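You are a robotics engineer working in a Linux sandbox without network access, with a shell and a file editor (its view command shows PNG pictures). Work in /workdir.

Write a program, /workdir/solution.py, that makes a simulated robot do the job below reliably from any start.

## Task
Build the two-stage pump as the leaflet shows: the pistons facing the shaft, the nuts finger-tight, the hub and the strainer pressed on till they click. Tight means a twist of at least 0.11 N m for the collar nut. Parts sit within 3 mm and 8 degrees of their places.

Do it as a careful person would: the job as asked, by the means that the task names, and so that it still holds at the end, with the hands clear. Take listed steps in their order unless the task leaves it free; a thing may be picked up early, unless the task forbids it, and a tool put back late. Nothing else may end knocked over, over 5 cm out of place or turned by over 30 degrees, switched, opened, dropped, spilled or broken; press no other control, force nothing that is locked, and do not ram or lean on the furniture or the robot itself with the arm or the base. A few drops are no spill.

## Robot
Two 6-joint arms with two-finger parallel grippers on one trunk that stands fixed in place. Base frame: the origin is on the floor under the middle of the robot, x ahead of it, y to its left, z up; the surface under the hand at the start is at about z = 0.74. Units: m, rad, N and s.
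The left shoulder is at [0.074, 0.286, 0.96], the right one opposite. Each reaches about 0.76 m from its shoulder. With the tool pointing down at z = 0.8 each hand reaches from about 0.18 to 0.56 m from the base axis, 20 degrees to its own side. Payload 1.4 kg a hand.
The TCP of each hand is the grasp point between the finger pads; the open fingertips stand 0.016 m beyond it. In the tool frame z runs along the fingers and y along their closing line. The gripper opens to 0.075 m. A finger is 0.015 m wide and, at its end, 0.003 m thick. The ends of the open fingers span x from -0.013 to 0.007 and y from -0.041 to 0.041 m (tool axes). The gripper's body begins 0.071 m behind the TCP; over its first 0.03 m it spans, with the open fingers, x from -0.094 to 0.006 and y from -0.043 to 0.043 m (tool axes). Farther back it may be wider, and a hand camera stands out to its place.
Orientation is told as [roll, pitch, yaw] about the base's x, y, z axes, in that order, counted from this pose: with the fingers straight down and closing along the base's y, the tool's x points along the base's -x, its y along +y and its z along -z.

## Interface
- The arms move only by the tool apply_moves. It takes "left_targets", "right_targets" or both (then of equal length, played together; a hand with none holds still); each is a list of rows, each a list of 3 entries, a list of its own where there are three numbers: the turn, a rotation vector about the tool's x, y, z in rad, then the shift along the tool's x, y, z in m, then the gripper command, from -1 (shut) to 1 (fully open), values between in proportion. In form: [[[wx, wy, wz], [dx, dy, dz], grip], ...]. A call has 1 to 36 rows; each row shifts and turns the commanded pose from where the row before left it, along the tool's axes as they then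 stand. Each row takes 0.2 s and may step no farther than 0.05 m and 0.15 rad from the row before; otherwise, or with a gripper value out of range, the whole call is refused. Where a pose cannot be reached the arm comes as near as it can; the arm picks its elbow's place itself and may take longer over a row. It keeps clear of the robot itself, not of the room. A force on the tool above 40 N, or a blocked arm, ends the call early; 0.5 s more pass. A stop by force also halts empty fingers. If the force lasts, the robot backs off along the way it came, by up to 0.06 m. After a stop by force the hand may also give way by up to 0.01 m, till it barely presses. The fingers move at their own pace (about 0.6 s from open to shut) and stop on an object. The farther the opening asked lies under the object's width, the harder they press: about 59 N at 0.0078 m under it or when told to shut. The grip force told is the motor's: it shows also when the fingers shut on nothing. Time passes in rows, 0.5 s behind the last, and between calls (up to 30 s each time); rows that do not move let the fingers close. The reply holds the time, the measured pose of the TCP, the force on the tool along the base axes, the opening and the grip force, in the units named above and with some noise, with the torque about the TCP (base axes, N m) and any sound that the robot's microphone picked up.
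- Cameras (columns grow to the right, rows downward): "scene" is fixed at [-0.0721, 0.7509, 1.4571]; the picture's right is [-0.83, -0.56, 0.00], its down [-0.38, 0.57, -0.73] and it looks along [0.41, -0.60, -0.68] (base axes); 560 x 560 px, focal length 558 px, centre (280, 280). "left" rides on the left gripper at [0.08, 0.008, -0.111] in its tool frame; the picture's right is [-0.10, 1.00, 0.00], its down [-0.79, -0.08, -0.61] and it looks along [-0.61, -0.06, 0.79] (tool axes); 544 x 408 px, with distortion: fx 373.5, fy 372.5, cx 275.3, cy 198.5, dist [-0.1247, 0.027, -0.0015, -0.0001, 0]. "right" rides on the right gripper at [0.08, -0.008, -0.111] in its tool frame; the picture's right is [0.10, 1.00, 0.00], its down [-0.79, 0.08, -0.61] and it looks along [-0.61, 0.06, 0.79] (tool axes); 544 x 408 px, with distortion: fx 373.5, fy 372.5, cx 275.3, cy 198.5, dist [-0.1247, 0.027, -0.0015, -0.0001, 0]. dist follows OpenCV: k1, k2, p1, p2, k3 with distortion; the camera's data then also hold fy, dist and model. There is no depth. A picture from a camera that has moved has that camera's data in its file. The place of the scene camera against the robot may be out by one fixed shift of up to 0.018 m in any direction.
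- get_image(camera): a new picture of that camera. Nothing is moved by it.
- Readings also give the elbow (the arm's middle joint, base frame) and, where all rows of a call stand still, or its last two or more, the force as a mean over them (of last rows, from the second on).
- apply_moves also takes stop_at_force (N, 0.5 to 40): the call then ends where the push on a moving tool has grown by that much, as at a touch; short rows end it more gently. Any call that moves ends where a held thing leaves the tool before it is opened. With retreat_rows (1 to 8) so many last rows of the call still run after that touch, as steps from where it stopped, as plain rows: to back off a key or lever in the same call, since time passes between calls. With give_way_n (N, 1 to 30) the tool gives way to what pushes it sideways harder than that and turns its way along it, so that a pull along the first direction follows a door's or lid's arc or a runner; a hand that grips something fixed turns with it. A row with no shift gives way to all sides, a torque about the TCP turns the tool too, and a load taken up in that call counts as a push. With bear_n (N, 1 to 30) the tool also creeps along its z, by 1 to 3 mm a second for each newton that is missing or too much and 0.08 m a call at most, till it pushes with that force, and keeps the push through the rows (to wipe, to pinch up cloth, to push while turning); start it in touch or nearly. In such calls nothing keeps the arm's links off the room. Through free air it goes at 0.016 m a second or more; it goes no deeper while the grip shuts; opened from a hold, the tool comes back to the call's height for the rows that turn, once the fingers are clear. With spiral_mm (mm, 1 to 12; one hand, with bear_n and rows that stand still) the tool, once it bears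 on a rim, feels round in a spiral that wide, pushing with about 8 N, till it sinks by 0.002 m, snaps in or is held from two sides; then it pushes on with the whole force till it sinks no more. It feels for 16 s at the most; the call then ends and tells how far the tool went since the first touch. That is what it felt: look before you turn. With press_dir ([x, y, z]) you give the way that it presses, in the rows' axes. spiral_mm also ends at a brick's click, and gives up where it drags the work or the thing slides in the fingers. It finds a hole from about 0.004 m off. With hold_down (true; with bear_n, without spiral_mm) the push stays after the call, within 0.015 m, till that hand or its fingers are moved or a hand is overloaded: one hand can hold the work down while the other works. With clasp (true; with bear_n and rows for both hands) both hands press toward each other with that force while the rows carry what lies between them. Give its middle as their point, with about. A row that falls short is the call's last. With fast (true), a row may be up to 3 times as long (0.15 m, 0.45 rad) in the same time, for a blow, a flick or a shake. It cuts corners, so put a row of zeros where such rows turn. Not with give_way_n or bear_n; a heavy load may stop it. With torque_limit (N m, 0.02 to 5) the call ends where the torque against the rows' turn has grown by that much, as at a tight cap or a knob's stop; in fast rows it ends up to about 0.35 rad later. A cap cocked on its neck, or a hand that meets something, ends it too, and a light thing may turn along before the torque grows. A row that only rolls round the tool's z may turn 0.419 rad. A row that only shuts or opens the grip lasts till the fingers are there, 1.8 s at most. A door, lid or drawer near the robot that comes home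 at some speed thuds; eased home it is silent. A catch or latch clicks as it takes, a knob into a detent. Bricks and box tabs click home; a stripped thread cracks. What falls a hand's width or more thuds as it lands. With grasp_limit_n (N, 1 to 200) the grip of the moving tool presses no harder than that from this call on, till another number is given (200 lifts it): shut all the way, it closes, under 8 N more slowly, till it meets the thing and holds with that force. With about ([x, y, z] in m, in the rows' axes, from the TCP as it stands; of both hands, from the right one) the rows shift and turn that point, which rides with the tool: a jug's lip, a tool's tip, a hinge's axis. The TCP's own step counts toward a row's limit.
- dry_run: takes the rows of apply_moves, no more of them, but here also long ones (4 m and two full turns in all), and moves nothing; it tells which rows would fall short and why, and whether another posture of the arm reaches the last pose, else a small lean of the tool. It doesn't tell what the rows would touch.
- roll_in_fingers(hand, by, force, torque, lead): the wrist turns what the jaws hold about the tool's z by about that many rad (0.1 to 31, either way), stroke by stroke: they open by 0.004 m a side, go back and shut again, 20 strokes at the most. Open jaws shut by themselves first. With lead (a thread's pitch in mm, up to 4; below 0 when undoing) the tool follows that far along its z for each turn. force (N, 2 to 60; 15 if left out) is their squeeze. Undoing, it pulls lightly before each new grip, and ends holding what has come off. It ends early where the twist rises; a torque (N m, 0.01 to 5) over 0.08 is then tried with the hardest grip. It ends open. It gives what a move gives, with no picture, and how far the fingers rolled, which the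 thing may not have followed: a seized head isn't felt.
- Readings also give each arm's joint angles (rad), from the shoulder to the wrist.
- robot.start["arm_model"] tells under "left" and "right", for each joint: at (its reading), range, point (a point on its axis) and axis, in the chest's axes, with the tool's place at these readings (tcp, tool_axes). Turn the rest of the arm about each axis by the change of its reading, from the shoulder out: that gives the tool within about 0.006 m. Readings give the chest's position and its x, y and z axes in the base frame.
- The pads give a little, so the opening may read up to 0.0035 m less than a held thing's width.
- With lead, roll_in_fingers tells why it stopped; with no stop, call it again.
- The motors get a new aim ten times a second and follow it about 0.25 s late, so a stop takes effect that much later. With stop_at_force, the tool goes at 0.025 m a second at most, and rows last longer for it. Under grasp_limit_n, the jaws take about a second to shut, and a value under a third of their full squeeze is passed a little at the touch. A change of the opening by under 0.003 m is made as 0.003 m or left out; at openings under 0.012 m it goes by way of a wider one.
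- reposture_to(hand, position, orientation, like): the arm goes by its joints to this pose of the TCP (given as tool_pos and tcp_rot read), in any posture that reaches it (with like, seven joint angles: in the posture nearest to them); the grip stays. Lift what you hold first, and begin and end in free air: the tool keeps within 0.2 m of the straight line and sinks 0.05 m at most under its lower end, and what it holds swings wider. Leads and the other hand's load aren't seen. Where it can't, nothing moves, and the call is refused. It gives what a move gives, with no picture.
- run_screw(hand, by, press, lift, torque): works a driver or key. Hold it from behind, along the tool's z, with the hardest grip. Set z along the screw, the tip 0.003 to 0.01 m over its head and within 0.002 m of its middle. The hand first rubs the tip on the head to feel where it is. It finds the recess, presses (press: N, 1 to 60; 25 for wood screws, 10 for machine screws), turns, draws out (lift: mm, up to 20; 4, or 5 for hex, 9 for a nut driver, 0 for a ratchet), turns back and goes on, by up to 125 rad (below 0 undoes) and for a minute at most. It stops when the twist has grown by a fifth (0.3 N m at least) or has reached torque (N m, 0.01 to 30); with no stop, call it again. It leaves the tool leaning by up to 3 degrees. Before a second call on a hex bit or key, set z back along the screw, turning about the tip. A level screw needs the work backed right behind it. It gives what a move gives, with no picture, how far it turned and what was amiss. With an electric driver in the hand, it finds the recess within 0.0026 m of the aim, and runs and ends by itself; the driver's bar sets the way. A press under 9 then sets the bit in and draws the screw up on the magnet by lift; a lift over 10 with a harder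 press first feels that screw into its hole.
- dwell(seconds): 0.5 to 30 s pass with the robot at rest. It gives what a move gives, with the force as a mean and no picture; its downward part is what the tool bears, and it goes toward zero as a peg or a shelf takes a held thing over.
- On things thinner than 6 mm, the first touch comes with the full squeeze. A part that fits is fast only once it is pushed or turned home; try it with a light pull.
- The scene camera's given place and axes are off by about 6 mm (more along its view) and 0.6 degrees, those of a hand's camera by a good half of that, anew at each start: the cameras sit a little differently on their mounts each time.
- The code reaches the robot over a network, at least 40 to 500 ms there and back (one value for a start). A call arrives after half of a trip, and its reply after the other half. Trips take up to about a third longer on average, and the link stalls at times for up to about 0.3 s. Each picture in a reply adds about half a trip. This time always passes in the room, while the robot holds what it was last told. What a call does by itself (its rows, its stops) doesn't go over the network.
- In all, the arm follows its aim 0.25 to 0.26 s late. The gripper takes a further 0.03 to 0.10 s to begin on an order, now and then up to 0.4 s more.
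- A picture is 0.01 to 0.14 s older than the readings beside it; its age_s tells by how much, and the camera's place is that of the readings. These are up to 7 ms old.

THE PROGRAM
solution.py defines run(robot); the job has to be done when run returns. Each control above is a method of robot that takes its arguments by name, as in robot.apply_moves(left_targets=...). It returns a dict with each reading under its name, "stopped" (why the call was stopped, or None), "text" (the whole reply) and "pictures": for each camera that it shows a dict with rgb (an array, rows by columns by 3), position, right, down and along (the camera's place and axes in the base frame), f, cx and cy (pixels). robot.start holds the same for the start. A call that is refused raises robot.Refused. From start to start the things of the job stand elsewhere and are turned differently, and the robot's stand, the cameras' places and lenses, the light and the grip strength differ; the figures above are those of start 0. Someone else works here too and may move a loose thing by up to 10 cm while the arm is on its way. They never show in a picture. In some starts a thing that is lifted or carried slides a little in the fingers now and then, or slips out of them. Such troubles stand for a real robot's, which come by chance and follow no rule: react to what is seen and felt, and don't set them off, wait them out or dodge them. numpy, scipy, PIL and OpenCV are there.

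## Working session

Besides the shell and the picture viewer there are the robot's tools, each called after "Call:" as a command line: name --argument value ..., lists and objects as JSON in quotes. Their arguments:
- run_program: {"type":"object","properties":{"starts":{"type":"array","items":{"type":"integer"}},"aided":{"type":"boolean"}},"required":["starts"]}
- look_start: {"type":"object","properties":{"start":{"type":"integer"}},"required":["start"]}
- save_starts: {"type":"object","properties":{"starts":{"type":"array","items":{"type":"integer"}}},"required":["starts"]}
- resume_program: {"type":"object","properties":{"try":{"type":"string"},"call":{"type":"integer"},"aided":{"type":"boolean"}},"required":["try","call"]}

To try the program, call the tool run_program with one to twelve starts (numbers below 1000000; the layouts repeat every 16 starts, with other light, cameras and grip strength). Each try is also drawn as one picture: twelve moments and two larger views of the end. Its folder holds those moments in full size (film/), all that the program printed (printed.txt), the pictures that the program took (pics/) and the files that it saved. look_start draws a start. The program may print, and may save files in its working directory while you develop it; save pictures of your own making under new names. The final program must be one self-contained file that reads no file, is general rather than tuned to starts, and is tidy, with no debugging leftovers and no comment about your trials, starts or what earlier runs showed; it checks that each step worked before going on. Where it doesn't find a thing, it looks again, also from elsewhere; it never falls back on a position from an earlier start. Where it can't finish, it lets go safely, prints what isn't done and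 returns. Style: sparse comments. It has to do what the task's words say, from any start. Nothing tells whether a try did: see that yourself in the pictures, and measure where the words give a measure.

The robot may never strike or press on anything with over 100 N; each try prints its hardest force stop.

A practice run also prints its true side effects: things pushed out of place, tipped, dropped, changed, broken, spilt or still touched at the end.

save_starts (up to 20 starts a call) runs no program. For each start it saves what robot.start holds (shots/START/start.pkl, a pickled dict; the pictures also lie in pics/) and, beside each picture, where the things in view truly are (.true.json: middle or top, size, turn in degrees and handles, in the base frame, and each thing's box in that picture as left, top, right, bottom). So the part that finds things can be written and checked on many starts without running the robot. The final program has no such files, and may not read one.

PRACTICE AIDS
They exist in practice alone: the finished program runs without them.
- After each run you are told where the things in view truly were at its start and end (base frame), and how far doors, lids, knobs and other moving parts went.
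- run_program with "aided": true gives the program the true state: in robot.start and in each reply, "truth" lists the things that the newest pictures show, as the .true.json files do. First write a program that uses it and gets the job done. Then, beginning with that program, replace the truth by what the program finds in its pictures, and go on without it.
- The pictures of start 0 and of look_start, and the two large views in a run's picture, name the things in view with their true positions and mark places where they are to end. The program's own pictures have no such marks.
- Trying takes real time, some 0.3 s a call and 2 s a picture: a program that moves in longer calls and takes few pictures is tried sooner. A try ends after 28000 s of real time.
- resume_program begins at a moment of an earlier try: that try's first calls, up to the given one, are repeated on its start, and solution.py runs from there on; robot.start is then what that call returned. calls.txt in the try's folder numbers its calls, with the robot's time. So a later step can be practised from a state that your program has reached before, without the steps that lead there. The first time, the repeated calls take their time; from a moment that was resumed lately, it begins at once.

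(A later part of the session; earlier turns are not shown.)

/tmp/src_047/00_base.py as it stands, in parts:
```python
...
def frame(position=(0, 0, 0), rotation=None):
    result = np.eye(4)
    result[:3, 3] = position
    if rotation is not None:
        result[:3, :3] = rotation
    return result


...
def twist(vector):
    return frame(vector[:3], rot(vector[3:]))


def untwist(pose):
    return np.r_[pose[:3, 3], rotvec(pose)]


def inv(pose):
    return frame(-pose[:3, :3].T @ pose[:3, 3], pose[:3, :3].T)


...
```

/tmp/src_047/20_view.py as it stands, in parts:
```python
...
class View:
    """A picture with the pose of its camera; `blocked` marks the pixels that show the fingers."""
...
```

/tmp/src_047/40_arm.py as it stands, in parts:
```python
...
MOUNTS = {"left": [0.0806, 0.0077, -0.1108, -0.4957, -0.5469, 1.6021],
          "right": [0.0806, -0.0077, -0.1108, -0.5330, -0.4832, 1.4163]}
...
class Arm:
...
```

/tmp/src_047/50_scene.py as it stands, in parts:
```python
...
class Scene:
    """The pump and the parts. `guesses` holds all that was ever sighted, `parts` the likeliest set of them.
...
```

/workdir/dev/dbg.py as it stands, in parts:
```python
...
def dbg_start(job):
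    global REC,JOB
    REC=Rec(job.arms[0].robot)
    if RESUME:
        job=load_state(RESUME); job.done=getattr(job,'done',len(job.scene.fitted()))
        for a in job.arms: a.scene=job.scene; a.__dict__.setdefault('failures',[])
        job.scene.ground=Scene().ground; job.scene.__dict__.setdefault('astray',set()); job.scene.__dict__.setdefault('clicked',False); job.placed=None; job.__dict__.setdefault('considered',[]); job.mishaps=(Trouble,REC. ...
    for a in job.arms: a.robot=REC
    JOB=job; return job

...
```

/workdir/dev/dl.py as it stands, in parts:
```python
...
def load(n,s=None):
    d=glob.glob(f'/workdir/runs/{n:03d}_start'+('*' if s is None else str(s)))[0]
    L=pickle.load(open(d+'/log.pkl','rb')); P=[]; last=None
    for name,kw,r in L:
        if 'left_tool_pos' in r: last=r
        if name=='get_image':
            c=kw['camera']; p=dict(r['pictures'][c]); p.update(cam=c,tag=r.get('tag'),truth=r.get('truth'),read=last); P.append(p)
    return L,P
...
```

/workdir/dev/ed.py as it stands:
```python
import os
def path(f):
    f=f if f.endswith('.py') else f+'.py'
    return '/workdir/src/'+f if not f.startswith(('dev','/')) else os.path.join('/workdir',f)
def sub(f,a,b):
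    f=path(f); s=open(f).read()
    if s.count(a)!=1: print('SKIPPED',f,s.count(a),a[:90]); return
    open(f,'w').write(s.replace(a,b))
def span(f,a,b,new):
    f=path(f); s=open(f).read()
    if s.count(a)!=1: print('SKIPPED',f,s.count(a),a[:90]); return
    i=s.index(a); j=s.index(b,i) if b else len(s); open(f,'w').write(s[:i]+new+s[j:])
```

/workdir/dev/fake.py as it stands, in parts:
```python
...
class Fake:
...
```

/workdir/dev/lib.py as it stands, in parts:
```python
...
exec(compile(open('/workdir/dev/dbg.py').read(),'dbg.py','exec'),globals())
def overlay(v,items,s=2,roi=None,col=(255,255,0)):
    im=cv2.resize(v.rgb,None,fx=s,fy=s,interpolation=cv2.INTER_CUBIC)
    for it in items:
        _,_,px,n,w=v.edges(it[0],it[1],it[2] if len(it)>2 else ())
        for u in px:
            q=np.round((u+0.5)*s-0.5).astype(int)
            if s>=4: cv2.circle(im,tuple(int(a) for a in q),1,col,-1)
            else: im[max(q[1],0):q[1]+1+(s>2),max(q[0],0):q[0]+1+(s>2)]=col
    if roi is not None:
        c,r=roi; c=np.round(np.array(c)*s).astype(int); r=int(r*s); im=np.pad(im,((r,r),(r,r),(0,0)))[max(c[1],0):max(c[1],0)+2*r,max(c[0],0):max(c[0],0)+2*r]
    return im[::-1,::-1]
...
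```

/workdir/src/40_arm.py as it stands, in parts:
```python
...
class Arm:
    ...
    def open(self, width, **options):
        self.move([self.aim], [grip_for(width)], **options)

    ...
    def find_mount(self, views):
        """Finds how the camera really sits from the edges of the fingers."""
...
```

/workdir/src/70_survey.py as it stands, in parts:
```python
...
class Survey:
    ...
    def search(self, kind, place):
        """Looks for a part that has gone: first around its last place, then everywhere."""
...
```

```bash
cd /workdir/dev; cat > /tmp/e.py <<'E'
from ed import *
sub('dev/dbg',"a.__dict__.setdefault('failures',[])","a.__dict__.setdefault('failures',[]); a.__dict__.setdefault('told_mounts',[])")
sub('dev/lib','def overlay(','''MOUNTS = {"left": [0.0806, 0.0077, -0.1108, -0.4957, -0.5469, 1.6021], "right": [0.0806, -0.0077, -0.1108, -0.5330, -0.4832, 1.4163]}
_init=Arm.__init__
def _init2(s,robot,side,scene): _init(s,robot,side,scene); s.mount=twist(np.array(MOUNTS[side]))
Arm.__init__=_init2
def overlay(''')
E
PYTHONPATH=. python /tmp/e.py; cat fake.py | head -30; cat > t79.py <<'E'
from fake import *
import json,re
from PIL import Image
for d in sorted(glob.glob('/workdir/runs/047_*'))+sorted(glob.glob('/workdir/runs/043_*')):
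    pics=sorted(f for f in glob.glob(d+'/pics/*.json') if '/000_' not in f and 'true' not in f); pics.sort(key=lambda f:int(f.split('/')[-1].split('_')[0]))
    ops=[float(re.search(r'op ([\d.]+)',l).group(1)) for l in open(d+'/mycalls.txt') if 'apply_moves' in l][:8]
    logs=[l.split('mount')[1].strip() for l in open(d+'/log.txt') if ' mount ' in l]
    for k,side in enumerate(('left','right')):
        arm=Arm(Fake(0),side,Scene()); views=[]; nom=arm.mount
        if d.endswith('84') and k==0: arm.mount=nom@frame([0,.0005,.005])
        for f,op in zip(pics[4*k:4*k+3],ops[4*k:]):
            j=json.load(open(f)); j['rgb']=np.array(Image.open(f[:-4]+'png').convert('RGB')); v=View(j); v.opening=op; v.reading=arm.reading; v.joints=arm.joints; views.append(v)
        q=arm.find_mount(views); print(d[-2:],logs[k],'->','%.3f'%q,(untwist(inv(nom)@arm.mount)*1e3).round(1))
E
python t79.py
```

```text
from lib import *

class Fake:
    class Refused(Exception): pass
    def __init__(s,n):
        s.start=pickle.load(open(f'/workdir/shots/{n}/start.pkl','rb')); s.r={k:v for k,v in s.start.items()}
        s.ch={h:Chain(s.start,h) for h in('left','right')}; s.T={h:read_pose(s.start,h) for h in s.ch}; s.rows=0; s.calls=0
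    def apply_moves(s,left_targets=None,right_targets=None,**k):
        h='left' if left_targets else 'right'; q=np.array(s.r[h+'_joint angles'])[JOINTS]; s.calls+=1
        for w,d,g in left_targets or right_targets:
            assert norm(np.array(w))<=.15 and norm(np.array(d))<=.05 and -1<=g<=1
            s.T[h]=s.T[h]@twist(np.r_[d,w]); j,room=s.ch[h].solve(s.T[h],q); q=j[0]; s.rows+=1
            if room[0]<-.1: print('fake: short',room,q)
        s.r=dict(s.r); s.r[h+'_tool_pos']=s.T[h][:3,3].tolist(); s.r[h+'_tcp_rot']=Rotation.from_matrix(s.T[h][:3,:3]@DOWN).as_euler('xyz').tolist()
        s.r[h+'_joint angles']=np.insert(q,2,0).tolist(); s.r[h+'_opening']=(g+1)/2*.075
        return s.r
    def get_image(s,camera):
        p=dict(s.start['pictures'][camera]); T=s.T[camera]@twist(np.array(MOUNTS[camera])); p.update(position=T[:3,3],right=T[:3,0],down=T[:3,1],along=T[:3,2])
        return dict(pictures={camera:p})
if __name__=='__main__':
    for n in range(16):
        r=Fake(n); job=Job(r); sv=job.survey
        for a in job.arms: sv.park(a,sv.blanket)
        print(n,r.rows)
75 left 0.601 [-2.5 -4.6 -5.2 4.0 -0.5 1.8] -> 0.601 [-2.5 -4.5 -5.2  4.  -0.5  1.8]
75 right 0.527 [-0.3 -0.4 -5.4 0.9 -3.1 -8.8] -> 0.526 [-0.3 -0.4 -5.4  0.9 -3.1 -8.8]
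76 left 0.583 [-0.7 -0.9 2.5 1.3 0.1 0.9] -> 0.583 [-0.7 -0.9  2.5  1.3  0.1  0.9]
76 right 0.521 [-1.2 1.0 -5.7 1.0 -4.0 1.4] -> 0.521 [-1.2  1.  -5.7  1.  -4.   1.4]
77 left 0.621 [2.6 2.0 1.0 0.4 5.3 4.4] -> 0.621 [2.6 2.  1.  0.4 5.3 4.4]
77 right 0.502 [-1.7 0.4 -3.4 3.1 -0.4 -1.6] -> 0.502 [-1.7  0.4 -3.4  3.1 -0.4 -1.6]
79 left 0.572 [-1.4 0.6 -0.7 0.0 4.3 -1.0] -> 0.572 [-1.3  0.6 -0.7  0.   4.3 -1. ]
79 right 0.58 [1.8 -2.7 2.5 1.2 -2.3 -4.8] -> 0.580 [ 1.8 -2.7  2.5  1.2 -2.3 -4.9]
80 left 0.554 [-0.4 2.3 6.2 2.8 0.9 2.7] -> 0.554 [-0.4  2.3  6.2  2.8  0.9  2.7]
80 right 0.604 [0.6 -3.7 3.8 3.0 -2.1 -1.3] -> 0.603 [ 0.6 -3.7  3.8  3.  -2.1 -1.3]
81 left 0.569 [1.3 2.1 -1.2 1.4 1.9 -4.2] -> 0.569 [ 1.3  2.1 -1.2  1.3  1.9 -4.1]
81 right 0.554 [1.5 -1.1 -1.8 3.9 0.2 -4.7] -> 0.553 [ 1.5 -1.1 -1.8  3.9  0.2 -4.7]
82 left 0.607 [0.1 4.7 2.0 -0.5 1.2 -0.7] -> 0.607 [ 0.1  4.7  2.  -0.5  1.2 -0.7]
82 right 0.551 [-1.4 0.6 2.2 0.6 -0.1 0.3] -> 0.551 [-1.4  0.6  2.2  0.6 -0.1  0.3]
83 left 0.539 [-0.6 -0.7 -1.6 4.0 1.3 -1.6] -> 0.539 [-0.6 -0.7 -1.6  4.   1.3 -1.6]
83 right 0.531 [2.7 3.2 2.8 2.4 2.3 -3.8] -> 0.531 [ 2.7  3.2  2.8  2.4  2.3 -3.8]
84 left 0.595 [1.2 1.2 -9.4 3.3 -0.3 -1.9] -> 0.596 [ 1.2  1.3 -9.4  3.4 -0.3 -1.9]
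84 right 0.58 [1.0 0.2 -2.4 1.9 1.1 -0.3] -> 0.580 [ 1.   0.2 -2.4  1.9  1.1 -0.3]
86 left 0.615 [1.2 -0.2 -2.1 3.5 1.7 3.2] -> 0.615 [ 1.2 -0.2 -2.1  3.5  1.7  3.2]
86 right 0.584 [3.9 -1.1 2.8 2.9 0.9 -1.4] -> 0.584 [ 3.9 -1.1  2.8  2.9  0.9 -1.4]
88 left 0.545 [2.9 3.6 -0.3 -0.3 4.2 2.4] -> 0.545 [ 2.9  3.6 -0.3 -0.3  4.2  2.4]
88 right 0.683 [-1.0 -3.5 0.5 1.5 0.2 -1.5] -> 0.683 [-1.  -3.5  0.5  1.5  0.2 -1.5]
90 left 0.621 [-0.2 -0.2 1.0 -1.7 0.4 -2.9] -> 0.621 [-0.2 -0.2  1.  -1.7  0.4 -2.9]
90 right 0.515 [-2.9 -0.1 4.3 3.8 -0.4 -2.9] -> 0.515 [-2.9 -0.1  4.3  3.8 -0.4 -2.9]
63 left 0.545 [1.3 0.9 -0.9 0.1 1.6 -0.2] -> 0.545 [ 1.3  0.9 -0.9  0.1  1.6 -0.2]
63 right 0.557 [-4.5 2.6 4.3 -2.4 0.5 2.7] -> 0.557 [-4.5  2.6  4.3 -2.4  0.5  2.7]
64 left 0.644 [-0.9 -2.6 4.9 2.6 2.2 -0.2] -> 0.644 [-0.9 -2.6  4.9  2.6  2.2 -0.2]
64 right 0.568 [1.8 -2.0 2.5 3.0 5.3 -1.1] -> 0.568 [ 1.8 -2.   2.5  3.   5.3 -1.1]
65 left 0.558 [-0.9 1.4 2.3 2.7 -1.4 -1.7] -> 0.558 [-0.9  1.4  2.3  2.7 -1.4 -1.6]
65 right 0.563 [-0.5 -0.2 -3.5 2.1 0.5 3.5] -> 0.563 [-0.5 -0.2 -3.5  2.1  0.5  3.5]
66 left 0.625 [-2.5 0.6 -3.7 1.3 1.3 1.9] -> 0.626 [-2.5  0.6 -3.8  1.3  1.3  1.9]
66 right 0.57 [-3.0 -2.1 0.2 2.9 -2.4 0.2] -> 0.570 [-3.  -2.1  0.2  2.9 -2.4  0.2]
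67 left 0.569 [0.3 2.5 4.5 5.0 1.5 6.4] -> 0.569 [0.3 2.5 4.5 5.  1.5 6.4]
67 right 0.55 [-1.234 0.373 -0.824 0.778 0.209 0.000] -> 0.550 [-1.2  0.4 -0.8  0.8  0.2 -0. ]
68 left 0.643 [-0.4 0.1 -1.0 0.1 0.3 -2.1] -> 0.643 [-0.4  0.1 -1.   0.1  0.3 -2.1]
68 right 0.558 [-0.3 0.8 -0.5 2.4 -2.4 0.1] -> 0.558 [-0.3  0.8 -0.5  2.4 -2.4  0.1]
69 left 0.627 [-0.6 -3.2 -3.8 3.2 0.6 -2.6] -> 0.627 [-0.6 -3.2 -3.8  3.2  0.6 -2.6]
69 right 0.557 [-0.4 2.1 -0.5 -2.0 2.1 -1.7] -> 0.557 [-0.4  2.1 -0.5 -2.   2.1 -1.7]
70 left 0.598 [-1.3 1.6 -1.2 2.3 0.3 1.8] -> 0.597 [-1.3  1.6 -1.2  2.3  0.3  1.8]
70 right 0.51 [-0.3 -3.6 -6.3 2.0 0.7 0.0] -> 0.510 [-0.3 -3.6 -6.3  2.   0.8  0. ]
71 left 0.566 [2.0 -0.3 -1.3 0.1 3.1 -1.0] -> 0.566 [ 2.  -0.3 -1.3  0.1  3.1 -1. ]
71 right 0.54 [-2.2 1.2 -3.0 0.2 -4.2 1.7] -> 0.540 [-2.2  1.2 -3.   0.2 -4.2  1.7]
72 left 0.607 [-1.9 1.8 -0.3 -1.1 3.3 0.2] -> 0.607 [-1.9  1.8 -0.3 -1.1  3.3  0.2]
72 right 0.586 [0.4 -0.7 3.4 1.5 3.1 5.5] -> 0.586 [ 0.4 -0.7  3.4  1.5  3.1  5.5]
73 left 0.666 [2.0 -0.2 6.1 2.1 0.9 -0.3] -> 0.667 [ 2.  -0.2  6.1  2.1  0.9 -0.3]
73 right 0.54 [2.0 0.4 -6.8 -0.2 0.9 -0.0] -> 0.540 [ 2.   0.4 -6.8 -0.2  0.9  0. ]
74 left 0.604 [1.5 -0.0 -0.3 1.8 3.3 0.9] -> 0.604 [ 1.5 -0.  -0.3  1.8  3.3  0.9]
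74 right 0.498 [2.8 -0.1 -5.5 -0.1 2.8 -0.4] -> 0.497 [ 2.8 -0.1 -5.5 -0.1  2.8 -0.4]
```

```bash
cd /workdir; cat src/25_parts*; grep -n "" runs/047_start90/log.txt | sed -n '/ 35[0-9] /,$p' | cut -c1-150 | head -50; ls runs/047_start90/v | tail -8 | tr '\n' ' '
```

```text
# ---------------------------------------------------------------- the parts and the hand (mm)

WARM, GREY = 8, 9
STUDS = [90 * DEG, 210 * DEG, 330 * DEG]
STUD_RING = 47


def rod(radius, z0, z1, chamfer, colour=None, **options):
    return [Prism(circle(radius), z0, z1 - chamfer, **options),
            Prism(circle(radius - chamfer), z1 - chamfer - 0.1, z1, colour, rims=(0, 1), sides=0)]


def gear():
    flank = [(10.5, 2.3), (15, 1.7), (17.6, 0.8)]
    tooth = [(radius, -width) for radius, width in flank] + flank[::-1]
    teeth = np.vstack([spun(tooth, k * math.pi / 5) for k in range(10)])
    return [Prism(circle(5.9), 0, 11, rims=(0.5, 0)), Prism(teeth, 9.7, 23.4, GREY, rims=(0.5, 1), sides=0.4)]


def ridge(angle, radii, levels):
    """A radial jaw or leg; each level is its height and its half widths at the two radii."""
    points = [(radius, side * width, z) for z, *widths in levels for radius, width in zip(radii, widths)
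              for side in (1, -1)]
    return Wedge(np.array(points) @ rot(Z * angle).T)


def housing():
    pieces = [Prism(box(-85, 85, -100, 100), 0, 10, GREY, rims=(0.4, 1)),
              Prism(box(-112, -80, -29.5, 29.5), 0, 10, GREY, rims=(0.4, 1)),
              Prism(around(circle(62), circle(19.2, (-87.6, 0))), 9, 45.8, GREY, rims=(0, 1)),
              hole(circle(7.2, (-88, 0)), 20, 45.8, rims=(0, 1))]
    for centre in ((0, 0), (0, -30)):
        pieces += [hole(circle(18.3, centre), 31.7, 45.8, rims=(0.5, 1)), hole(circle(6.4, centre), 15, 31.7, rims=(0, 1))]
    pieces += [Prism(circle(3.5, polar(STUD_RING, angle)), 30, 95.2) for angle in STUDS]
    for side in (1, -1):
        pieces += [Prism(circle(6.5, (74.1 * side, y)), 9, 12.6, rims=(0, 0.5), sides=0) for y in (89.1, -89.1)]
        pieces.append(Prism(box(-12.3, 12.3, *sorted([50 * side, 84 * side])), 9, 26.5, rims=(0, 1)))
    return pieces


def shaft():
    return gear() + [Prism(circle(11.3), 20, 41.6), Prism(circle(9.6, (1.5, 0)), 35, 55.3),
                     Prism(circle(7.45), 50, 87.6, GREY)] + rod(6, 80, 100, 1.5, GREY)


def port_plate():
    pieces = [Prism(circle(58), 0, 7, GREY, rims=(0.5, 1)), Prism(circle(18.4), 7, 17.6, WARM),
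              hole(circle(11.8), 0, 17.6, rims=(0.5, 1)), hole(circle(6.45, (0, -30)), 0, 7, rims=(0.5, 1))]
    for angle in STUDS:
        pieces += [hole(circle(4.45, polar(STUD_RING, angle)), 0, 7, rims=(0.5, 1)),
                   Prism(circle(1.7, polar(37, angle)), 7, 12.5, rims=(0.3, 0.3), sides=0.3)]
    return pieces


def plate_holes():
    return [Prism(circle(6.45, (0, -30)), 5, 7, rims=(0, 1), sides=0)] + [
        Prism(circle(4.45, polar(STUD_RING, angle)), 5, 7, rims=(0, 1), sides=0) for angle in STUDS]


def bearing(outer, seal, race, bore, height, colour):
    return [Prism(circle(outer), 0, height, GREY, rims=(0.5, 1)),
            Prism(circle(seal), height - 1, height, colour, rims=(0, 1), sides=0),
            Prism(circle(race), height - 1, height, rims=(0, 1), sides=0), hole(circle(bore), 0, height, rims=(0.3, 1))]


def piston():
    across = rot(Y * math.pi / 2)
    return [Prism(box(-15, 12, -12, 12), 0, 25.7, GREY),
            Prism(circle(6), -24.7, -14.5, pose=frame((0, 0, 17), across), rims=(1, 0.3)),
            Prism(hexagon(12), 11.5, 14.4, pose=frame((0, 0, 14.4), across), rims=(0.6, 1)),
            hole(circle(4.4), 0, 25.7), hole(circle(2.4, (-10, 0)), 0, 25.7)]


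def carrier():
    ends = [polar(STUD_RING, angle) for angle in STUDS]
    return [Prism(around(*[circle(12.6, end) for end in ends]), 0, 7.4, WARM, rims=(0.7, 1)),
            Prism(circle(21.4), 7.4, 19, WARM, rims=(0.5, 1)), hole(circle(17.85), 7.5, 19, rims=(0.4, 1)),
            hole(circle(10.5), 0, 7.5, rims=(1, 0.5))] + [hole(circle(4.45, end), 0, 7.4) for end in ends]


def nut():
    return [Prism(circle(9), 0, 1.6, WARM), Prism(hexagon(13.2, turn=30 * DEG), 1.6, 16, WARM, rims=(0.3, 1), sides=0.6),
            hole(circle(4.1), 0, 16)]


def hub():
    jaws = [ridge(k * 120 * DEG, (11, 19.7), [(12.5, 3.5, 6), (22.5, 3.5, 6), (25, 1.9, 3.4)]) for k in range(3)]
    return [Prism(circle(20), 0, 13, GREY, rims=(0.6, 1)), hole(circle(6.2), 0, 13)] + jaws


def spider():
    levels = [(0, 1, 2.1), (1.8, 1.9, 3.3), (9.2, 1.9, 3.3), (11, 1, 2.1)]
    return [Prism(circle(10.3), 0, 10.3, WARM, rims=(0.5, 1))] + [
        ridge((30 + k * 60) * DEG, (9.3, 20), levels) for k in range(6)]


def strainer():
    return [Prism(circle(7), 0, 15, GREY), Prism(circle(17.4), 13.2, 16.4, rims=(1, 0.2)), Prism(circle(17), 16, 50, GREY),
            Prism(circle(18), 49.6, 51.3, rims=(0.2, 1)), Prism(circle(17.2), 51.2, 52.4, GREY, rims=(0, 1), sides=0)]


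def gear_board():
    corners = [circle(8, (x, y)) for x in (-97, 97) for y in (-27, 27)]
    return [Prism(around(*corners), 0, 20, GREY, rims=(0.5, 1))] + [hole(circle(6.3, (x, 0)), 0, 20, rims=(0, 1))
                                                                    for x in (-70, 0, 70)]


def finger(side):
    """A finger, with y counted from its inner face."""
    def level(z, front, back, inner, outer, outer_back):
        return [(front, side * inner, z), (front, side * outer, z), (back, side * inner, z), (back, side * outer_back, z)]

    knee = level(-11.9, 6.1, -29, 0.8, 7.65, 3.8)
    return [Wedge(level(14.5, 6.2, -5.6, 0, 2.9, 2.9) + knee), Wedge(knee + level(-50, 7.4, -62.9, 4.05, 22, 7))]
201: 352   press -0.543 [0.5 0.7 0.5 -0.8 -3.6 -1.3] [-0.200 -0.400 -1.000] 
202: 353   home -1.08 [0.3 -0.5 8.6] 
203: 358   pump 0.588 611 [-0.5 -1.0 -0.2 2.2 0.5 -0.6] [0.2 0.2 0.2 1.8 2.4 1.8]
204: 358   fitted piston element 0.589 171 [-0.5 0.1 0.3 -1.9 -7.0 7.7] [-40.2 -23.3 53.1 -9.8 -0.0 -2610.3]
205: 358 STATE 6 real 815 s sim 578 rss 223 max 223
206: 358 piston element right 2.8 False tool [0.000 -0.000] [0.436 -0.191 0.753] 24
207: 361   seen piston element [-0.5 -0.8 0.0 0.0 -0.0 -1604.7]
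208: 361 piston element right 2.79 False tool [0.000 0.000] [0.427 -0.195 0.753] 24
209: 363   seen piston element collar nut [-0.7 2.7 0.0 0.0 0.0 11.1]
210: 365   part 0.629 0.535 220 [-0.1 0.2 -1.0 0.0 0.0 -3.7]
211: 368   closed 23.8 24 0 [-0.7 0.4 -0.3 -1.2 3.2 0.1] [1.8 1.0 3.3]
212: 370   held 0.559 153 [-0.9 0.2 1.2 0.1 -9.3 -13.3] slid 0.577 wide 0.585 [-1.2 0.1 1.8 0.5 -16.1 -14.9]
213: 372   held 0.555 152 [-0.2 0.0 0.3 -0.1 -4.1 2.1] slid 0.555 wide 0.557 [-0.2 0.0 0.5 -0.1 -7.3 2.9]
214: 374   down 1.9
215: 377 piston element left 0.572 True tool [13.9 -0.0] [0.322 -0.061 0.753] 24
216: 380   seen piston element shaft bearing [-2.0 -4.1 0.0 -0.0 -0.0 18.3]
217: 382   part 0.684 0.653 240 [-0.5 -0.2 0.0 -0.0 -0.0 4.4]
218: 386   closed 23.8 24 0 [-0.6 -0.4 -0.5 1.7 -0.3 4.6] [0.5 0.1 2.6]
219: 388   held 0.614 164 [-1.4 0.0 0.5 0.3 -8.5 5.3] slid 0.629 wide 0.641 [-1.9 0.1 1.0 0.2 -16.5 5.3]
220: 389 TROUBLE the piston element has slipped out 
221: 390 SEARCH piston element [0.449 0.025 0.893]
222: 390 views 5 0 0
223: 392   pump 0.569 872 [-0.5 -0.3 1.0 4.2 -10.7 4.6] [0.5 0.6 0.8 2.9 3.6 2.4]
224: 394   pump 0.595 782 [-0.3 -1.2 0.5 2.1 -2.6 -0.1] [0.4 0.4 0.5 2.5 3.0 2.3]
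225: 394 views 1 0 0
226: 396 TROUBLE no way is found to take the piston element 
227: 396 piston element left 10.2 False tool [36.8 1.1] [0.378 -0.007 0.752] 39.1
228: 398   pump 0.5 517 [-1.0 0.2 -0.6 4.0 -8.2 0.4] [0.4 0.3 0.3 2.2 2.5 2.6]
229: 398   seen piston element piston element [2.2 -0.1 -1.3 -21.0 -189.8 27.6]
230: 398 views 1 0 0
231: 400   pump 0.575 485 [0.8 -0.5 -1.2 6.1 5.7 1.9] [0.9 1.1 0.9 6.1 4.7 3.6]
232: 400 TROUBLE no way is found to take the piston element 
233: 400 views 2 0 0
234: 402   pump 0.594 199 [-0.5 -0.3 -1.2 -2.4 -6.8 1.2] [1.8 1.5 2.2 7.2 7.7 4.9]
235: 405   pump 0.483 370 [1.0 -1.4 0.6 5.6 3.8 5.3] [1.1 1.4 1.1 8.9 5.5 4.2]
236: 405 TROUBLE no way is found to take the piston element 
237: 405 piston element right 14.7 False tool [26.9 -2.9] [0.381 -0.006 0.753] 39.1
238: 407   pump 0.484 485 [-0.2 0.7 0.8 4.2 -6.1 0.8] [0.4 0.3 0.4 2.2 3.2 2.7]
239: 407   seen piston element [1.1 -0.1 -1.3 -37.0 -59.2 20.0]
240: 407 views 1 0 0
241: 409   pump 0.613 603 [-2.4 0.6 0.9 2.3 -5.6 4.8] [0.8 0.8 1.0 3.5 5.7 3.2]
242: 409 TROUBLE no way is found to take the piston element 
243: 409 views 1 0 0
244: 411   pump 0.529 471 [0.7 -0.3 -0.3 7.1 -5.2 2.7] [1.3 0.8 1.1 4.0 6.7 4.3]
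245: 411 TROUBLE no way is found to take the piston element 
246: 411 piston element left 10.7 False tool [41.2 -2.5] [0.381 -0.007 0.754] 39.1
247: 414   pump 0.508 529 [-0.3 0.3 -0.5 2.2 -6.2 1.9] [0.5 0.4 0.3 2.1 2.4 2.9]
248: 414   seen piston element piston element coupling hub bronze spacer [1.6 0.0 -1.0 -45.4 8.8 21.4]
249: 414 views 1 0 0
250: 417   pump 0.594 813 [-0.2 -0.2 -0.0 1.7 -5.8 -0.9] [0.5 0.6 0.7 2.5 3.5 2.3]
0414_0147_pump.pkl 0414_0148_stock.pkl 0417_0149_pump.pkl 0417_0150_stock.pkl 0420_0151_pump.pkl 0420_0152_stock.pkl 0422_0153_pump.pkl 0422_0154_stock.pkl 
```

```bash
cd /workdir; cat src/55_detect*
```

```text
# ---------------------------------------------------------------- finding parts in a picture

EDGE_SAMPLES, TINT_SAMPLES, TILE = 56, 12, 24
SHIFTS = np.mgrid[-12:13:2, -12:13:2].reshape(2, -1).T


def spaced(weights, count):
    total = np.cumsum(weights)
    return np.searchsorted(total, (np.arange(count) + 0.5) * total[-1] / count)


@functools.cache
def looks(kind, rest, elevation):
    """Poses of a resting part at many turns, with the edges and tints that a camera on the -x side sees of each."""
    shape, pose = kind.shape, kind.rests[rest]
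    period = 2 * math.pi if rest else 0 if kind is PLATE else kind.period
    step = 0.0055 if period < math.pi else 0.004 if (kind, rest) == (SHAFT, 1) else 0.008
    count = int(period * max(shape.radius, 0.02) / step) + 1
    rows = []
    for yaw in np.arange(count) * period / count:
        placed = flat(yaw=yaw) @ pose
        middle = carry(placed, shape.middle)
        eye = carry(inv(placed), middle + 0.27 * rot(Y * elevation * DEG) @ -X)
        edges = shape.outline(eye)
        length = norm(np.cross(shape.tangents[edges], unit(eye - shape.points[edges])))
        edges = edges[spaced(shape.weights[edges] ** 2 * length, EDGE_SAMPLES)]
        tints = shape.true_colours(eye, placed[2, :3])
        tints = tints if len(tints) else np.array([0])
        tints = tints[spaced(np.bincount(shape.patches[tints])[shape.patches[tints]] ** -0.7, TINT_SAMPLES)]
        points = carry(placed, np.vstack([shape.points[edges], shape.spots[tints]])) - middle
        rows.append((shifted(placed, -middle), middle[2], points, shape.tangents[edges] @ placed[:3, :3].T,
                     shape.colours[tints]))
    return [np.array(column) for column in zip(*rows)]


def glare(kind, lying):
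    """A lying shaft mirrors the mat, so less of its outline shows."""
    return 0.06 * bool(kind is SHAFT and lying)


def unexplained(view, known):
    """The picture's layers without the edges of the known solids."""
    layers = view.layers()
    marks = np.zeros((8, *layers.shape[1:]), np.uint8)
    for shape, pose in known:
        _, _, pixels, normals, _ = view.edges(shape, pose)
        marks[layer_of(normals), pixels[:, 1].round().astype(int), pixels[:, 0].round().astype(int)] = 1
    marks = np.array([cv2.dilate(mark, np.ones((7, 7))) for mark in marks]) > 0
    marks = marks | np.roll(marks, 1, 0) | np.roll(marks, -1, 0)
    layers[:8][marks] = np.minimum(layers[:8][marks], 0.15)
    layers[8:] -= 1
    return layers


def suspects(view, wanted, known, area, level=TABLE):
    """Rough poses about that level, with scores, at which the wanted (kind, rest) pairs match the picture."""
    if view.pose[2, 3] < level + 0.05:
        return []
    view = view.shrunk(np.clip((view.pose[2, 3] - level) / 0.26, 0.35, 1))
    layers, eye, border = unexplained(view, known), view.pose[:3, 3], 16
    busy = cv2.blur((layers[:8].max(0) > 0.6).astype(np.float32), (2 * TILE, 2 * TILE)) > 0.05
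    layers = np.pad(layers.astype(np.float32), ((0, 0), (border, border), (border, border)))
    strides = np.array([1, layers.shape[2]])
    weights = np.r_[np.full(EDGE_SAMPLES, 1 / EDGE_SAMPLES), np.full(TINT_SAMPLES, 0.3 / TINT_SAMPLES)].astype(np.float32)
    tiles = np.mgrid[TILE // 2:busy.shape[1]:TILE, TILE // 2:busy.shape[0]:TILE].reshape(2, -1).T
    found = []
    for tile, spot in zip(tiles, view.on_level(tiles, level + 0.012)):
        ray = unit(spot - eye)
        if not busy[tile[1], tile[0]] or norm(spot - eye) > 0.43 or not area(spot):
            continue
        bearing = flat(yaw=math.atan2(ray[1], ray[0]))
        sets = [looks(kind, rest, 8 * round(math.asin(-ray[2]) / DEG / 8)) for kind, rest in wanted]
        poses, heights, points, tangents, tints = (np.concatenate(column) for column in zip(*sets))
        heights = heights + level + 0.003
        points = carry(bearing, points) + (eye + ray * ((heights - eye[2]) / ray[2])[:, None])[:, None]
        pixels, normals, _ = view.normals(points[:, :EDGE_SAMPLES], carry(bearing, tangents))
        pixels = np.concatenate([pixels, view.pixels(points[:, EDGE_SAMPLES:])], 1)
        seen = view.shows(pixels, 0)
        cells = np.round(pixels + border).astype(int) @ strides + np.c_[layer_of(normals), tints] * layers[0].size
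        cells = np.where(seen, cells, 0)
        scores = np.vstack([np.einsum("ij,ijk->ik", weights * seen[some],
                                      layers.take(cells[some, :, None] + SHIFTS @ strides, mode="clip"))
                            for some in batches(len(cells))])
        scores /= np.maximum(seen @ weights / weights.sum(), 0.7)[:, None]
        first = 0
        for (kind, rest), one in zip(wanted, sets):
            own = scores[first:first + len(one[0])]
            k, shift = np.unravel_index(own.argmax(), own.shape)
            if own[k, shift] > 0.38 - glare(kind, rest):
                middle = view.on_level(tile + SHIFTS[shift], heights[first + k])[0]
                found.append((own[k, shift], kind, rest, shifted(bearing @ poses[first + k], middle)))
            first += len(own)
    kept = []
    for suspect in sorted(found, key=lambda row: -row[0]):
        score, kind, rest, pose = suspect
        middle = carry(pose, kind.shape.middle)
        near = [other for other in kept if norm(carry(other[3], other[1].shape.middle) - middle) < 0.014]
        odd = rest >= kind.usual
        if odd and (sum(other[2] >= other[1].usual for other in kept) > 11 or sum(other[1] is kind for other in near) > 3):
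            continue
        if not any(other[1:3] == (kind, rest) or other[0] > score + 0.15 for other in near):
            kept.append(suspect)
    return kept


def tint_match(view, kind, pose, others):
    """How well the part's coloured faces show their colours; the worst face counts most."""
    shape = kind.shape
    index = shape.true_colours(carry(inv(pose), view.pose[:3, 3]), pose[2, :3])
    index = index[view.clear(carry(pose, shape.spots[index] + shape.spot_normals[index] * 1.5 * MM), others)]
    columns, rows = view.pixels(carry(pose, shape.spots[index])).T.round().astype(int)
    shown = view.tints[shape.colours[index] - WARM, rows % view.rgb.shape[0], columns % view.rgb.shape[1]]
    patches = shape.patches[index]
    return min([(shown[patches == patch].sum() + 3) / ((patches == patch).sum() + 3) for patch in set(patches)] + [1])


def refit(view, kind, pose, others, spread):
    """Fits a resting part whose place is known to about `spread` mm."""
    about = frame(carry(pose, kind.shape.middle))
    far = 2.6 * spread * MM * view.focal[0] / norm(about[:3, 3] - view.pose[:3, 3])
    reaches = [reach for reach in (12, 7, 4) if reach < far] + [3, 2]
    if tilt_of(pose) < LEVEL:
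        sigma = sizes((spread, spread, 2), (0, 0, 6 if kind.period and kind is not PLATE else 0))
        return Fit([(view, kind.shape, pose, others)], about, sigma, reaches)
    sigma = sizes((spread, spread, 3), 6)
    rolled = [pose @ flat(yaw=spin) for spin in turns(72 if kind is SHAFT else 360)]
    fits = [Fit([(view, kind.shape, pose, others)], about, sigma, [max(reaches[0], 6), *reaches[1:]]) for pose in rolled]
    best, pose = max(zip(fits, rolled), key=lambda pair: pair[0].quality)
    for _ in range(2 if best.quality > 0.22 else 0):
        fit = best_fit([(view, kind.shape, best.move @ pose, others)], about, sigma, (4, 3, 2), scatter(sizes(1.5, 3), 7))
        gain, fit.move = fit.quality - best.quality, fit.move @ best.move
        best = fit
        if gain < 0.03:
            break
    return best


def spin_scores(view, marks, poses, others):
    """How much of the marks is seen in the picture, for each of their poses."""
    scores = []
    for pose in poses:
        _, _, pixels, normals, weight = view.edges(marks, pose, others)
        offsets, strength = view.crossings(pixels, normals, 2) if len(weight) else (np.zeros((0, 1)), 0)
        scores.append(weight @ ((strength * np.exp(-0.5 * offsets ** 2)).max(1) - 0.15))
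    return np.array(scores)


def spin_shaft(view, part, others):
    """Turns the shaft's model, tooth by tooth, till its eccentric lies on that in the pictures."""
    poses = [part.pose @ flat(yaw=k * SHAFT.period) for k in range(10)]
    scores = 0.6 * part.spins + spin_scores(view, SHAFT.shape, poses, others)
    note("  throw", scores - scores.max())  #dbg
    part.pose, part.spins = poses[scores.argmax()], np.roll(scores, -scores.argmax())


def spin_plate(view, part, others):
    """Turns the port plate's model till its holes lie on those in the pictures."""
    yaws, level = np.arange(120) * 3 * DEG, part.pose @ flat(yaw=-yaw_of(part.pose))
    boss = [(PLATE_BOSS, part.pose)]
    part.spins = 0.7 * part.spins + spin_scores(view, PLATE_HOLES, [level @ flat(yaw=yaw) for yaw in yaws], others + boss)
    part.pose = level @ flat(yaw=yaws[part.spins.argmax()])
    part.pose = Fit([(view, PLATE_HOLES, part.pose, others + boss)], part.pose, sizes(0, (0, 0, 2)), (3, 2)).move @ part.pose


def candidates(view, scene, floor_for):
    """Kinds and rough poses for the loose parts in a picture."""
    eye, kinds = view.pose[:3, 3], [kind for kind in KINDS if len(scene.fitted(kind)) < kind.count]
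    astray = [(kind, rest) for kind in kinds if kind in scene.astray for rest in range(len(kind.rests))]
    found = suspects(view, [(kind, rest) for kind in kinds for rest in range(kind.usual)], scene.fixed(), scene.in_reach)
    if astray:
        known = scene.solids([part for part in scene.loose() if part.kind in scene.astray and not (part.upright and part.belief > 3)])
        found += suspects(view, astray, known, scene.in_reach)
        for level in TABLE + np.array([0.045, 0.08]):
            found += suspects(view, astray, known, lambda spot: scene.floor.grown(15)[scene.floor.cells(spot)] > level - 0.02, level)
    for _, kind, _, rough in found:
        roughs = [rough]
        if kind is PISTON and tilt_of(rough) < LEVEL or kind is STRAINER and abs(rough[2, 2]) < 0.1:
            roughs.append(turned(rough, Z * math.pi, carry(rough, X * -1.5 * MM if kind is PISTON else kind.shape.middle)))
        yield from ((kind, pose) for rough in roughs for pose in scene.footings(kind, rough, eye, floor_for(kind)))
    for part in scene.loose():
        if not part.upright and norm(part.middle - eye) < 0.36 and view.shows(view.pixels(part.middle[None])).all():
            yield part.kind, part.pose


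def sightings(view, scene):
    """The loose parts that a picture shows, the surest first."""
    known, found, eye, floor_for = scene.fixed(), [], view.pose[:3, 3], functools.cache(scene.floor_for)
    for kind, placed in candidates(view, scene, floor_for):
        fit = refit(view, kind, placed, known, 2)
        if tilt_of(placed) > LEVEL and fit.quality > 0.25:
            pose = fit.move @ placed
            bedded = floor_for(kind).bed(pose, kind.cloud, eye - carry(pose, kind.shape.middle))
            if norm(bedded[:3, 3] - pose[:3, 3]) > 3 * MM:
                fit, placed = refit(view, kind, bedded, known, 2), bedded
        part = Part(kind, fit.move @ placed)
        part.lift, part.range = fit.state[2], norm(part.middle - eye)
        match = min(fit.quality, fit.weakest + 0.12) + glare(kind, tilt_of(placed) > 1)
        part.belief = (match - 0.25) * math.sqrt(min(fit.count, 500)) / 5
        if tilt_of(placed) > LEVEL:
            afloat = -floor_for(kind).rise(part.pose[None], kind.cloud, 1.5)[0]
            part.belief *= 0.9 * (not part.upright) * np.clip(1.6 - afloat / (8 * MM), 0.3, 1)
        if part.belief > 0.25:
            part.belief *= min(1, 1.4 * tint_match(view, kind, part.pose, known)) ** 2
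            found += [part] * bool(part.belief > 0.25)
    kept = []
    for part in sorted(found, key=lambda part: -part.belief):
        cloud = carry(part.pose, part.kind.cloud)
        outlines = [cv2.convexHull(view.pixels(carry(other.pose, other.kind.shape.hull)).astype(np.float32))
                    for other in kept if other.kind is not BOARD or part.kind is BOARD or part.middle[2] < TABLE + 0.02]
        samples = view.pixels(cloud[::max(1, len(cloud) // 40)]).tolist()
        if np.mean([any(cv2.pointPolygonTest(outline, sample, False) > 0 for outline in outlines) for sample in samples]) < 0.45:
            kept.append(part)
    return kept


def take_stock(view, scene, close=False):
    """Updates the loose parts by a picture; a close one is trusted over what was known. Returns those it shows."""
    seen, shifts = [], []
    for new in sightings(view, scene):
        new.pose = shifted(new.pose, -Z * new.lift * new.upright)
        twins = [part for part in scene.guesses if part.kind is new.kind and part not in seen and not part.fitted
                 and norm(part.middle - new.middle) < 0.018 and part.pose[:3, 2] @ new.pose[:3, 2] > 0.9
                 and part.upright == new.upright]
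        part = twins[0] if twins else new
        if twins:
            shifts += [new.middle - part.middle] * bool(new.upright and new.range < 0.3)
            if new.range < part.range or close and new.range < 0.3:
                spin = yaw_of(inv(new.pose) @ part.pose) * new.upright
                rest = wrap(spin, part.kind.period) if part.kind.period and part.kind is not PLATE else 0
                part.pose = new.pose @ flat(yaw=spin - rest)
                part.range = new.range
            part.belief, part.lift = min(part.belief + new.belief, 5), new.lift
        else:
            scene.guesses.append(new)
        if part.kind is PLATE:
            new.spins = part.spins
            spin_plate(view, new, scene.fixed())
            part.spins, part.pose = new.spins, part.pose @ flat(yaw=yaw_of(inv(part.pose) @ new.pose))
        seen.append(part)
    for part in [part for part in scene.guesses if not part.fitted and part not in seen]:
        if close and shifts and norm(part.middle - view.tool[:3, 3]) < 0.16 and not scene.by_pump(part):
            part.pose = shifted(part.pose, np.median(shifts, 0) * [1, 1, 0])
        others = scene.solids([part] + [other for other in scene.parts if other not in seen and not other.fitted
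                                        and norm(other.middle - part.middle) < 0.02])
        if norm(part.middle - view.pose[:3, 3]) < 0.36 and view.clear(carry(part.pose, part.kind.crown), others).mean() > 0.85:
            if refit(view, part.kind, part.pose, others, 3).quality < 0.35 - glare(part.kind, not part.upright):
                part.belief = part.belief * 0.4 - 0.3
    scene.sort_out()
    return seen
```

```bash
cd /workdir; python dev/vv.py 047_start90 398:stock 414:stock -s 1.6 -n 2 -c; grep -c "" /dev/null; grep -h "slipped out\|left the tool" runs/04[0-7]*/log.txt | wc -l; grep -H "SEARCH" runs/0[34]*/log.txt | cut -d/ -f2- | cut -c1-100
```

```text
4
0
19
030_start28/log.txt: 170 SEARCH drive shaft [0.492 0.143 0.772]
032_start15/log.txt: 467 SEARCH collar nut [0.413 -0.079 0.839]
034_start17/log.txt: 301 SEARCH piston element [0.440 -0.157 0.753]
034_start19/log.txt:  71 SEARCH idler gear [0.196 -0.061 0.761]
034_start19/log.txt:  77 SEARCH idler gear [0.193 -0.060 0.761]
034_start20/log.txt: 506 SEARCH collar nut [0.375 -0.259 0.748]
034_start21/log.txt: 616 SEARCH suction strainer [0.450 0.278 0.766]
034_start21/log.txt: 643 SEARCH suction strainer [0.420 0.315 0.766]
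034_start21/log.txt: 661 SEARCH suction strainer [0.428 0.322 0.766]
034_start21/log.txt: 685 SEARCH suction strainer [0.424 0.313 0.766]
034_start21/log.txt: 706 SEARCH suction strainer [0.431 0.321 0.766]
034_start21/log.txt: 730 SEARCH suction strainer [0.423 0.316 0.766]
034_start21/log.txt: 749 SEARCH suction strainer [0.428 0.322 0.766]
034_start26/log.txt: 305 SEARCH piston element [0.462 0.017 0.896]
034_start26/log.txt: 344 SEARCH piston element [0.402 0.422 0.756]
034_start26/log.txt: 663 SEARCH collar nut [0.495 0.094 0.837]
035_start27/log.txt: 365 SEARCH bearing carrier [0.403 0.426 0.750]
035_start27/log.txt: 367 SEARCH bearing carrier [0.418 0.414 0.750]
035_start30/log.txt: 130 SEARCH drive shaft [0.294 0.138 0.858]
035_start32/log.txt: 327 SEARCH bearing carrier [0.458 0.456 0.750]
035_start35/log.txt: 417 SEARCH piston element [0.391 -0.042 0.881]
035_start35/log.txt: 536 SEARCH piston element [0.409 -0.177 0.757]
035_start35/log.txt: 573 SEARCH bearing carrier [0.245 0.146 0.750]
035_start42/log.txt: 284 SEARCH piston element [0.306 -0.268 0.753]
036_start30/log.txt: 131 SEARCH drive shaft [0.294 0.138 0.857]
037_start30/log.txt: 121 SEARCH drive shaft [0.228 0.163 0.790]
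038_start40/log.txt: 166 SEARCH port plate [0.375 0.504 0.749]
038_start40/log.txt: 559 SEARCH collar nut [0.511 0.160 0.740]
039_start33/log.txt: 125 SEARCH drive shaft [0.482 0.053 0.800]
039_start33/log.txt: 351 SEARCH bearing carrier [0.486 0.393 0.750]
039_start33/log.txt: 664 SEARCH coupling hub [0.498 0.009 0.860]
039_start34/log.txt: 318 SEARCH piston element [0.327 -0.106 0.774]
039_start34/log.txt: 809 SEARCH suction strainer [0.315 0.260 0.807]
039_start34/log.txt: 826 SEARCH suction strainer [0.416 0.366 0.791]
039_start43/log.txt: 321 SEARCH bearing carrier [0.402 0.426 0.750]
039_start43/log.txt: 325 SEARCH bearing carrier [0.409 0.353 0.750]
039_start43/log.txt: 682 SEARCH suction strainer [0.313 0.002 0.799]
039_start43/log.txt: 790 SEARCH suction strainer [0.708 -0.077 0.760]
039_start43/log.txt: 810 SEARCH suction strainer [0.673 0.060 0.758]
039_start48/log.txt: 159 SEARCH port plate [0.281 0.492 0.749]
039_start48/log.txt: 529 SEARCH collar nut [0.405 -0.245 0.748]
039_start51/log.txt:  71 SEARCH idler gear [0.193 -0.063 0.761]
042_start49/log.txt: 203 SEARCH eccentric bearing [0.510 -0.127 0.747]
042_start49/log.txt: 249 SEARCH piston element [0.450 -0.238 0.775]
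042_start50/log.txt: 253 SEARCH piston element [0.426 -0.036 0.816]
042_start50/log.txt: 322 SEARCH piston element [0.320 -0.101 0.753]
042_start52/log.txt: 271 SEARCH piston element [0.476 -0.369 0.753]
042_start52/log.txt: 488 SEARCH collar nut [0.439 -0.094 0.784]
042_start55/log.txt: 351 SEARCH bearing carrier [0.598 0.321 0.750]
042_start56/log.txt: 315 SEARCH piston element [0.391 -0.087 0.772]
042_start56/log.txt: 377 SEARCH bearing carrier [0.574 0.397 0.802]
042_start59/log.txt: 520 SEARCH collar nut [0.616 -0.227 0.748]
042_start60/log.txt: 500 SEARCH collar nut [0.371 -0.303 0.748]
042_start61/log.txt: 117 SEARCH drive shaft [0.336 0.037 0.856]
042_start61/log.txt: 142 SEARCH drive shaft [0.280 0.020 0.759]
042_start61/log.txt: 204 SEARCH port plate [0.333 0.497 0.749]
042_start61/log.txt: 293 SEARCH piston element [0.277 -0.094 0.793]
042_start61/log.txt: 567 SEARCH collar nut [0.410 0.013 0.879]
042_start62/log.txt: 148 SEARCH port plate [0.342 0.425 0.778]
042_start62/log.txt: 235 SEARCH piston element [0.462 0.034 0.844]
043_start67/log.txt: 315 SEARCH bearing carrier [0.226 0.137 0.750]
043_start69/log.txt: 146 SEARCH port plate [0.251 0.410 0.749]
043_start70/log.txt: 763 SEARCH suction strainer [0.324 -0.040 0.766]
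043_start70/log.txt: 791 SEARCH suction strainer [0.363 -0.106 0.766]
043_start72/log.txt: 485 SEARCH collar nut [0.510 0.158 0.740]
047_start76/log.txt: 315 SEARCH piston element [0.418 -0.210 0.770]
047_start76/log.txt: 417 SEARCH piston element [0.388 -0.298 0.791]
047_start76/log.txt: 421 SEARCH piston element [0.355 -0.361 0.753]
047_start76/log.txt: 723 SEARCH shaft bearing [0.577 -0.176 0.828]
047_start76/log.txt: 805 SEARCH coupling hub [0.546 -0.301 0.776]
047_start79/log.txt: 280 SEARCH piston element [0.432 -0.239 0.785]
047_start79/log.txt: 370 SEARCH bearing carrier [0.473 0.292 0.750]
047_start82/log.txt: 149 SEARCH port plate [0.413 0.332 0.790]
047_start82/log.txt: 227 SEARCH piston element [0.352 0.161 0.785]
047_start82/log.txt: 446 SEARCH collar nut [0.488 -0.332 0.748]
047_start83/log.txt: 120 SEARCH idler gear [0.191 -0.061 0.761]
047_start83/log.txt: 394 SEARCH bearing carrier [0.228 0.115 0.750]
047_start83/log.txt: 396 SEARCH bearing carrier [0.208 0.127 0.750]
047_start84/log.txt: 508 SEARCH piston element [0.477 -0.370 0.753]
047_start84/log.txt: 621 SEARCH bearing carrier [0.664 0.339 0.750]
047_start86/log.txt: 678 SEARCH coupling hub [0.321 -0.212 0.753]
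047_start88/log.txt: 731 SEARCH bronze spacer [0.588 -0.264 0.745]
047_start90/log.txt: 390 SEARCH piston element [0.449 0.025 0.893]
```

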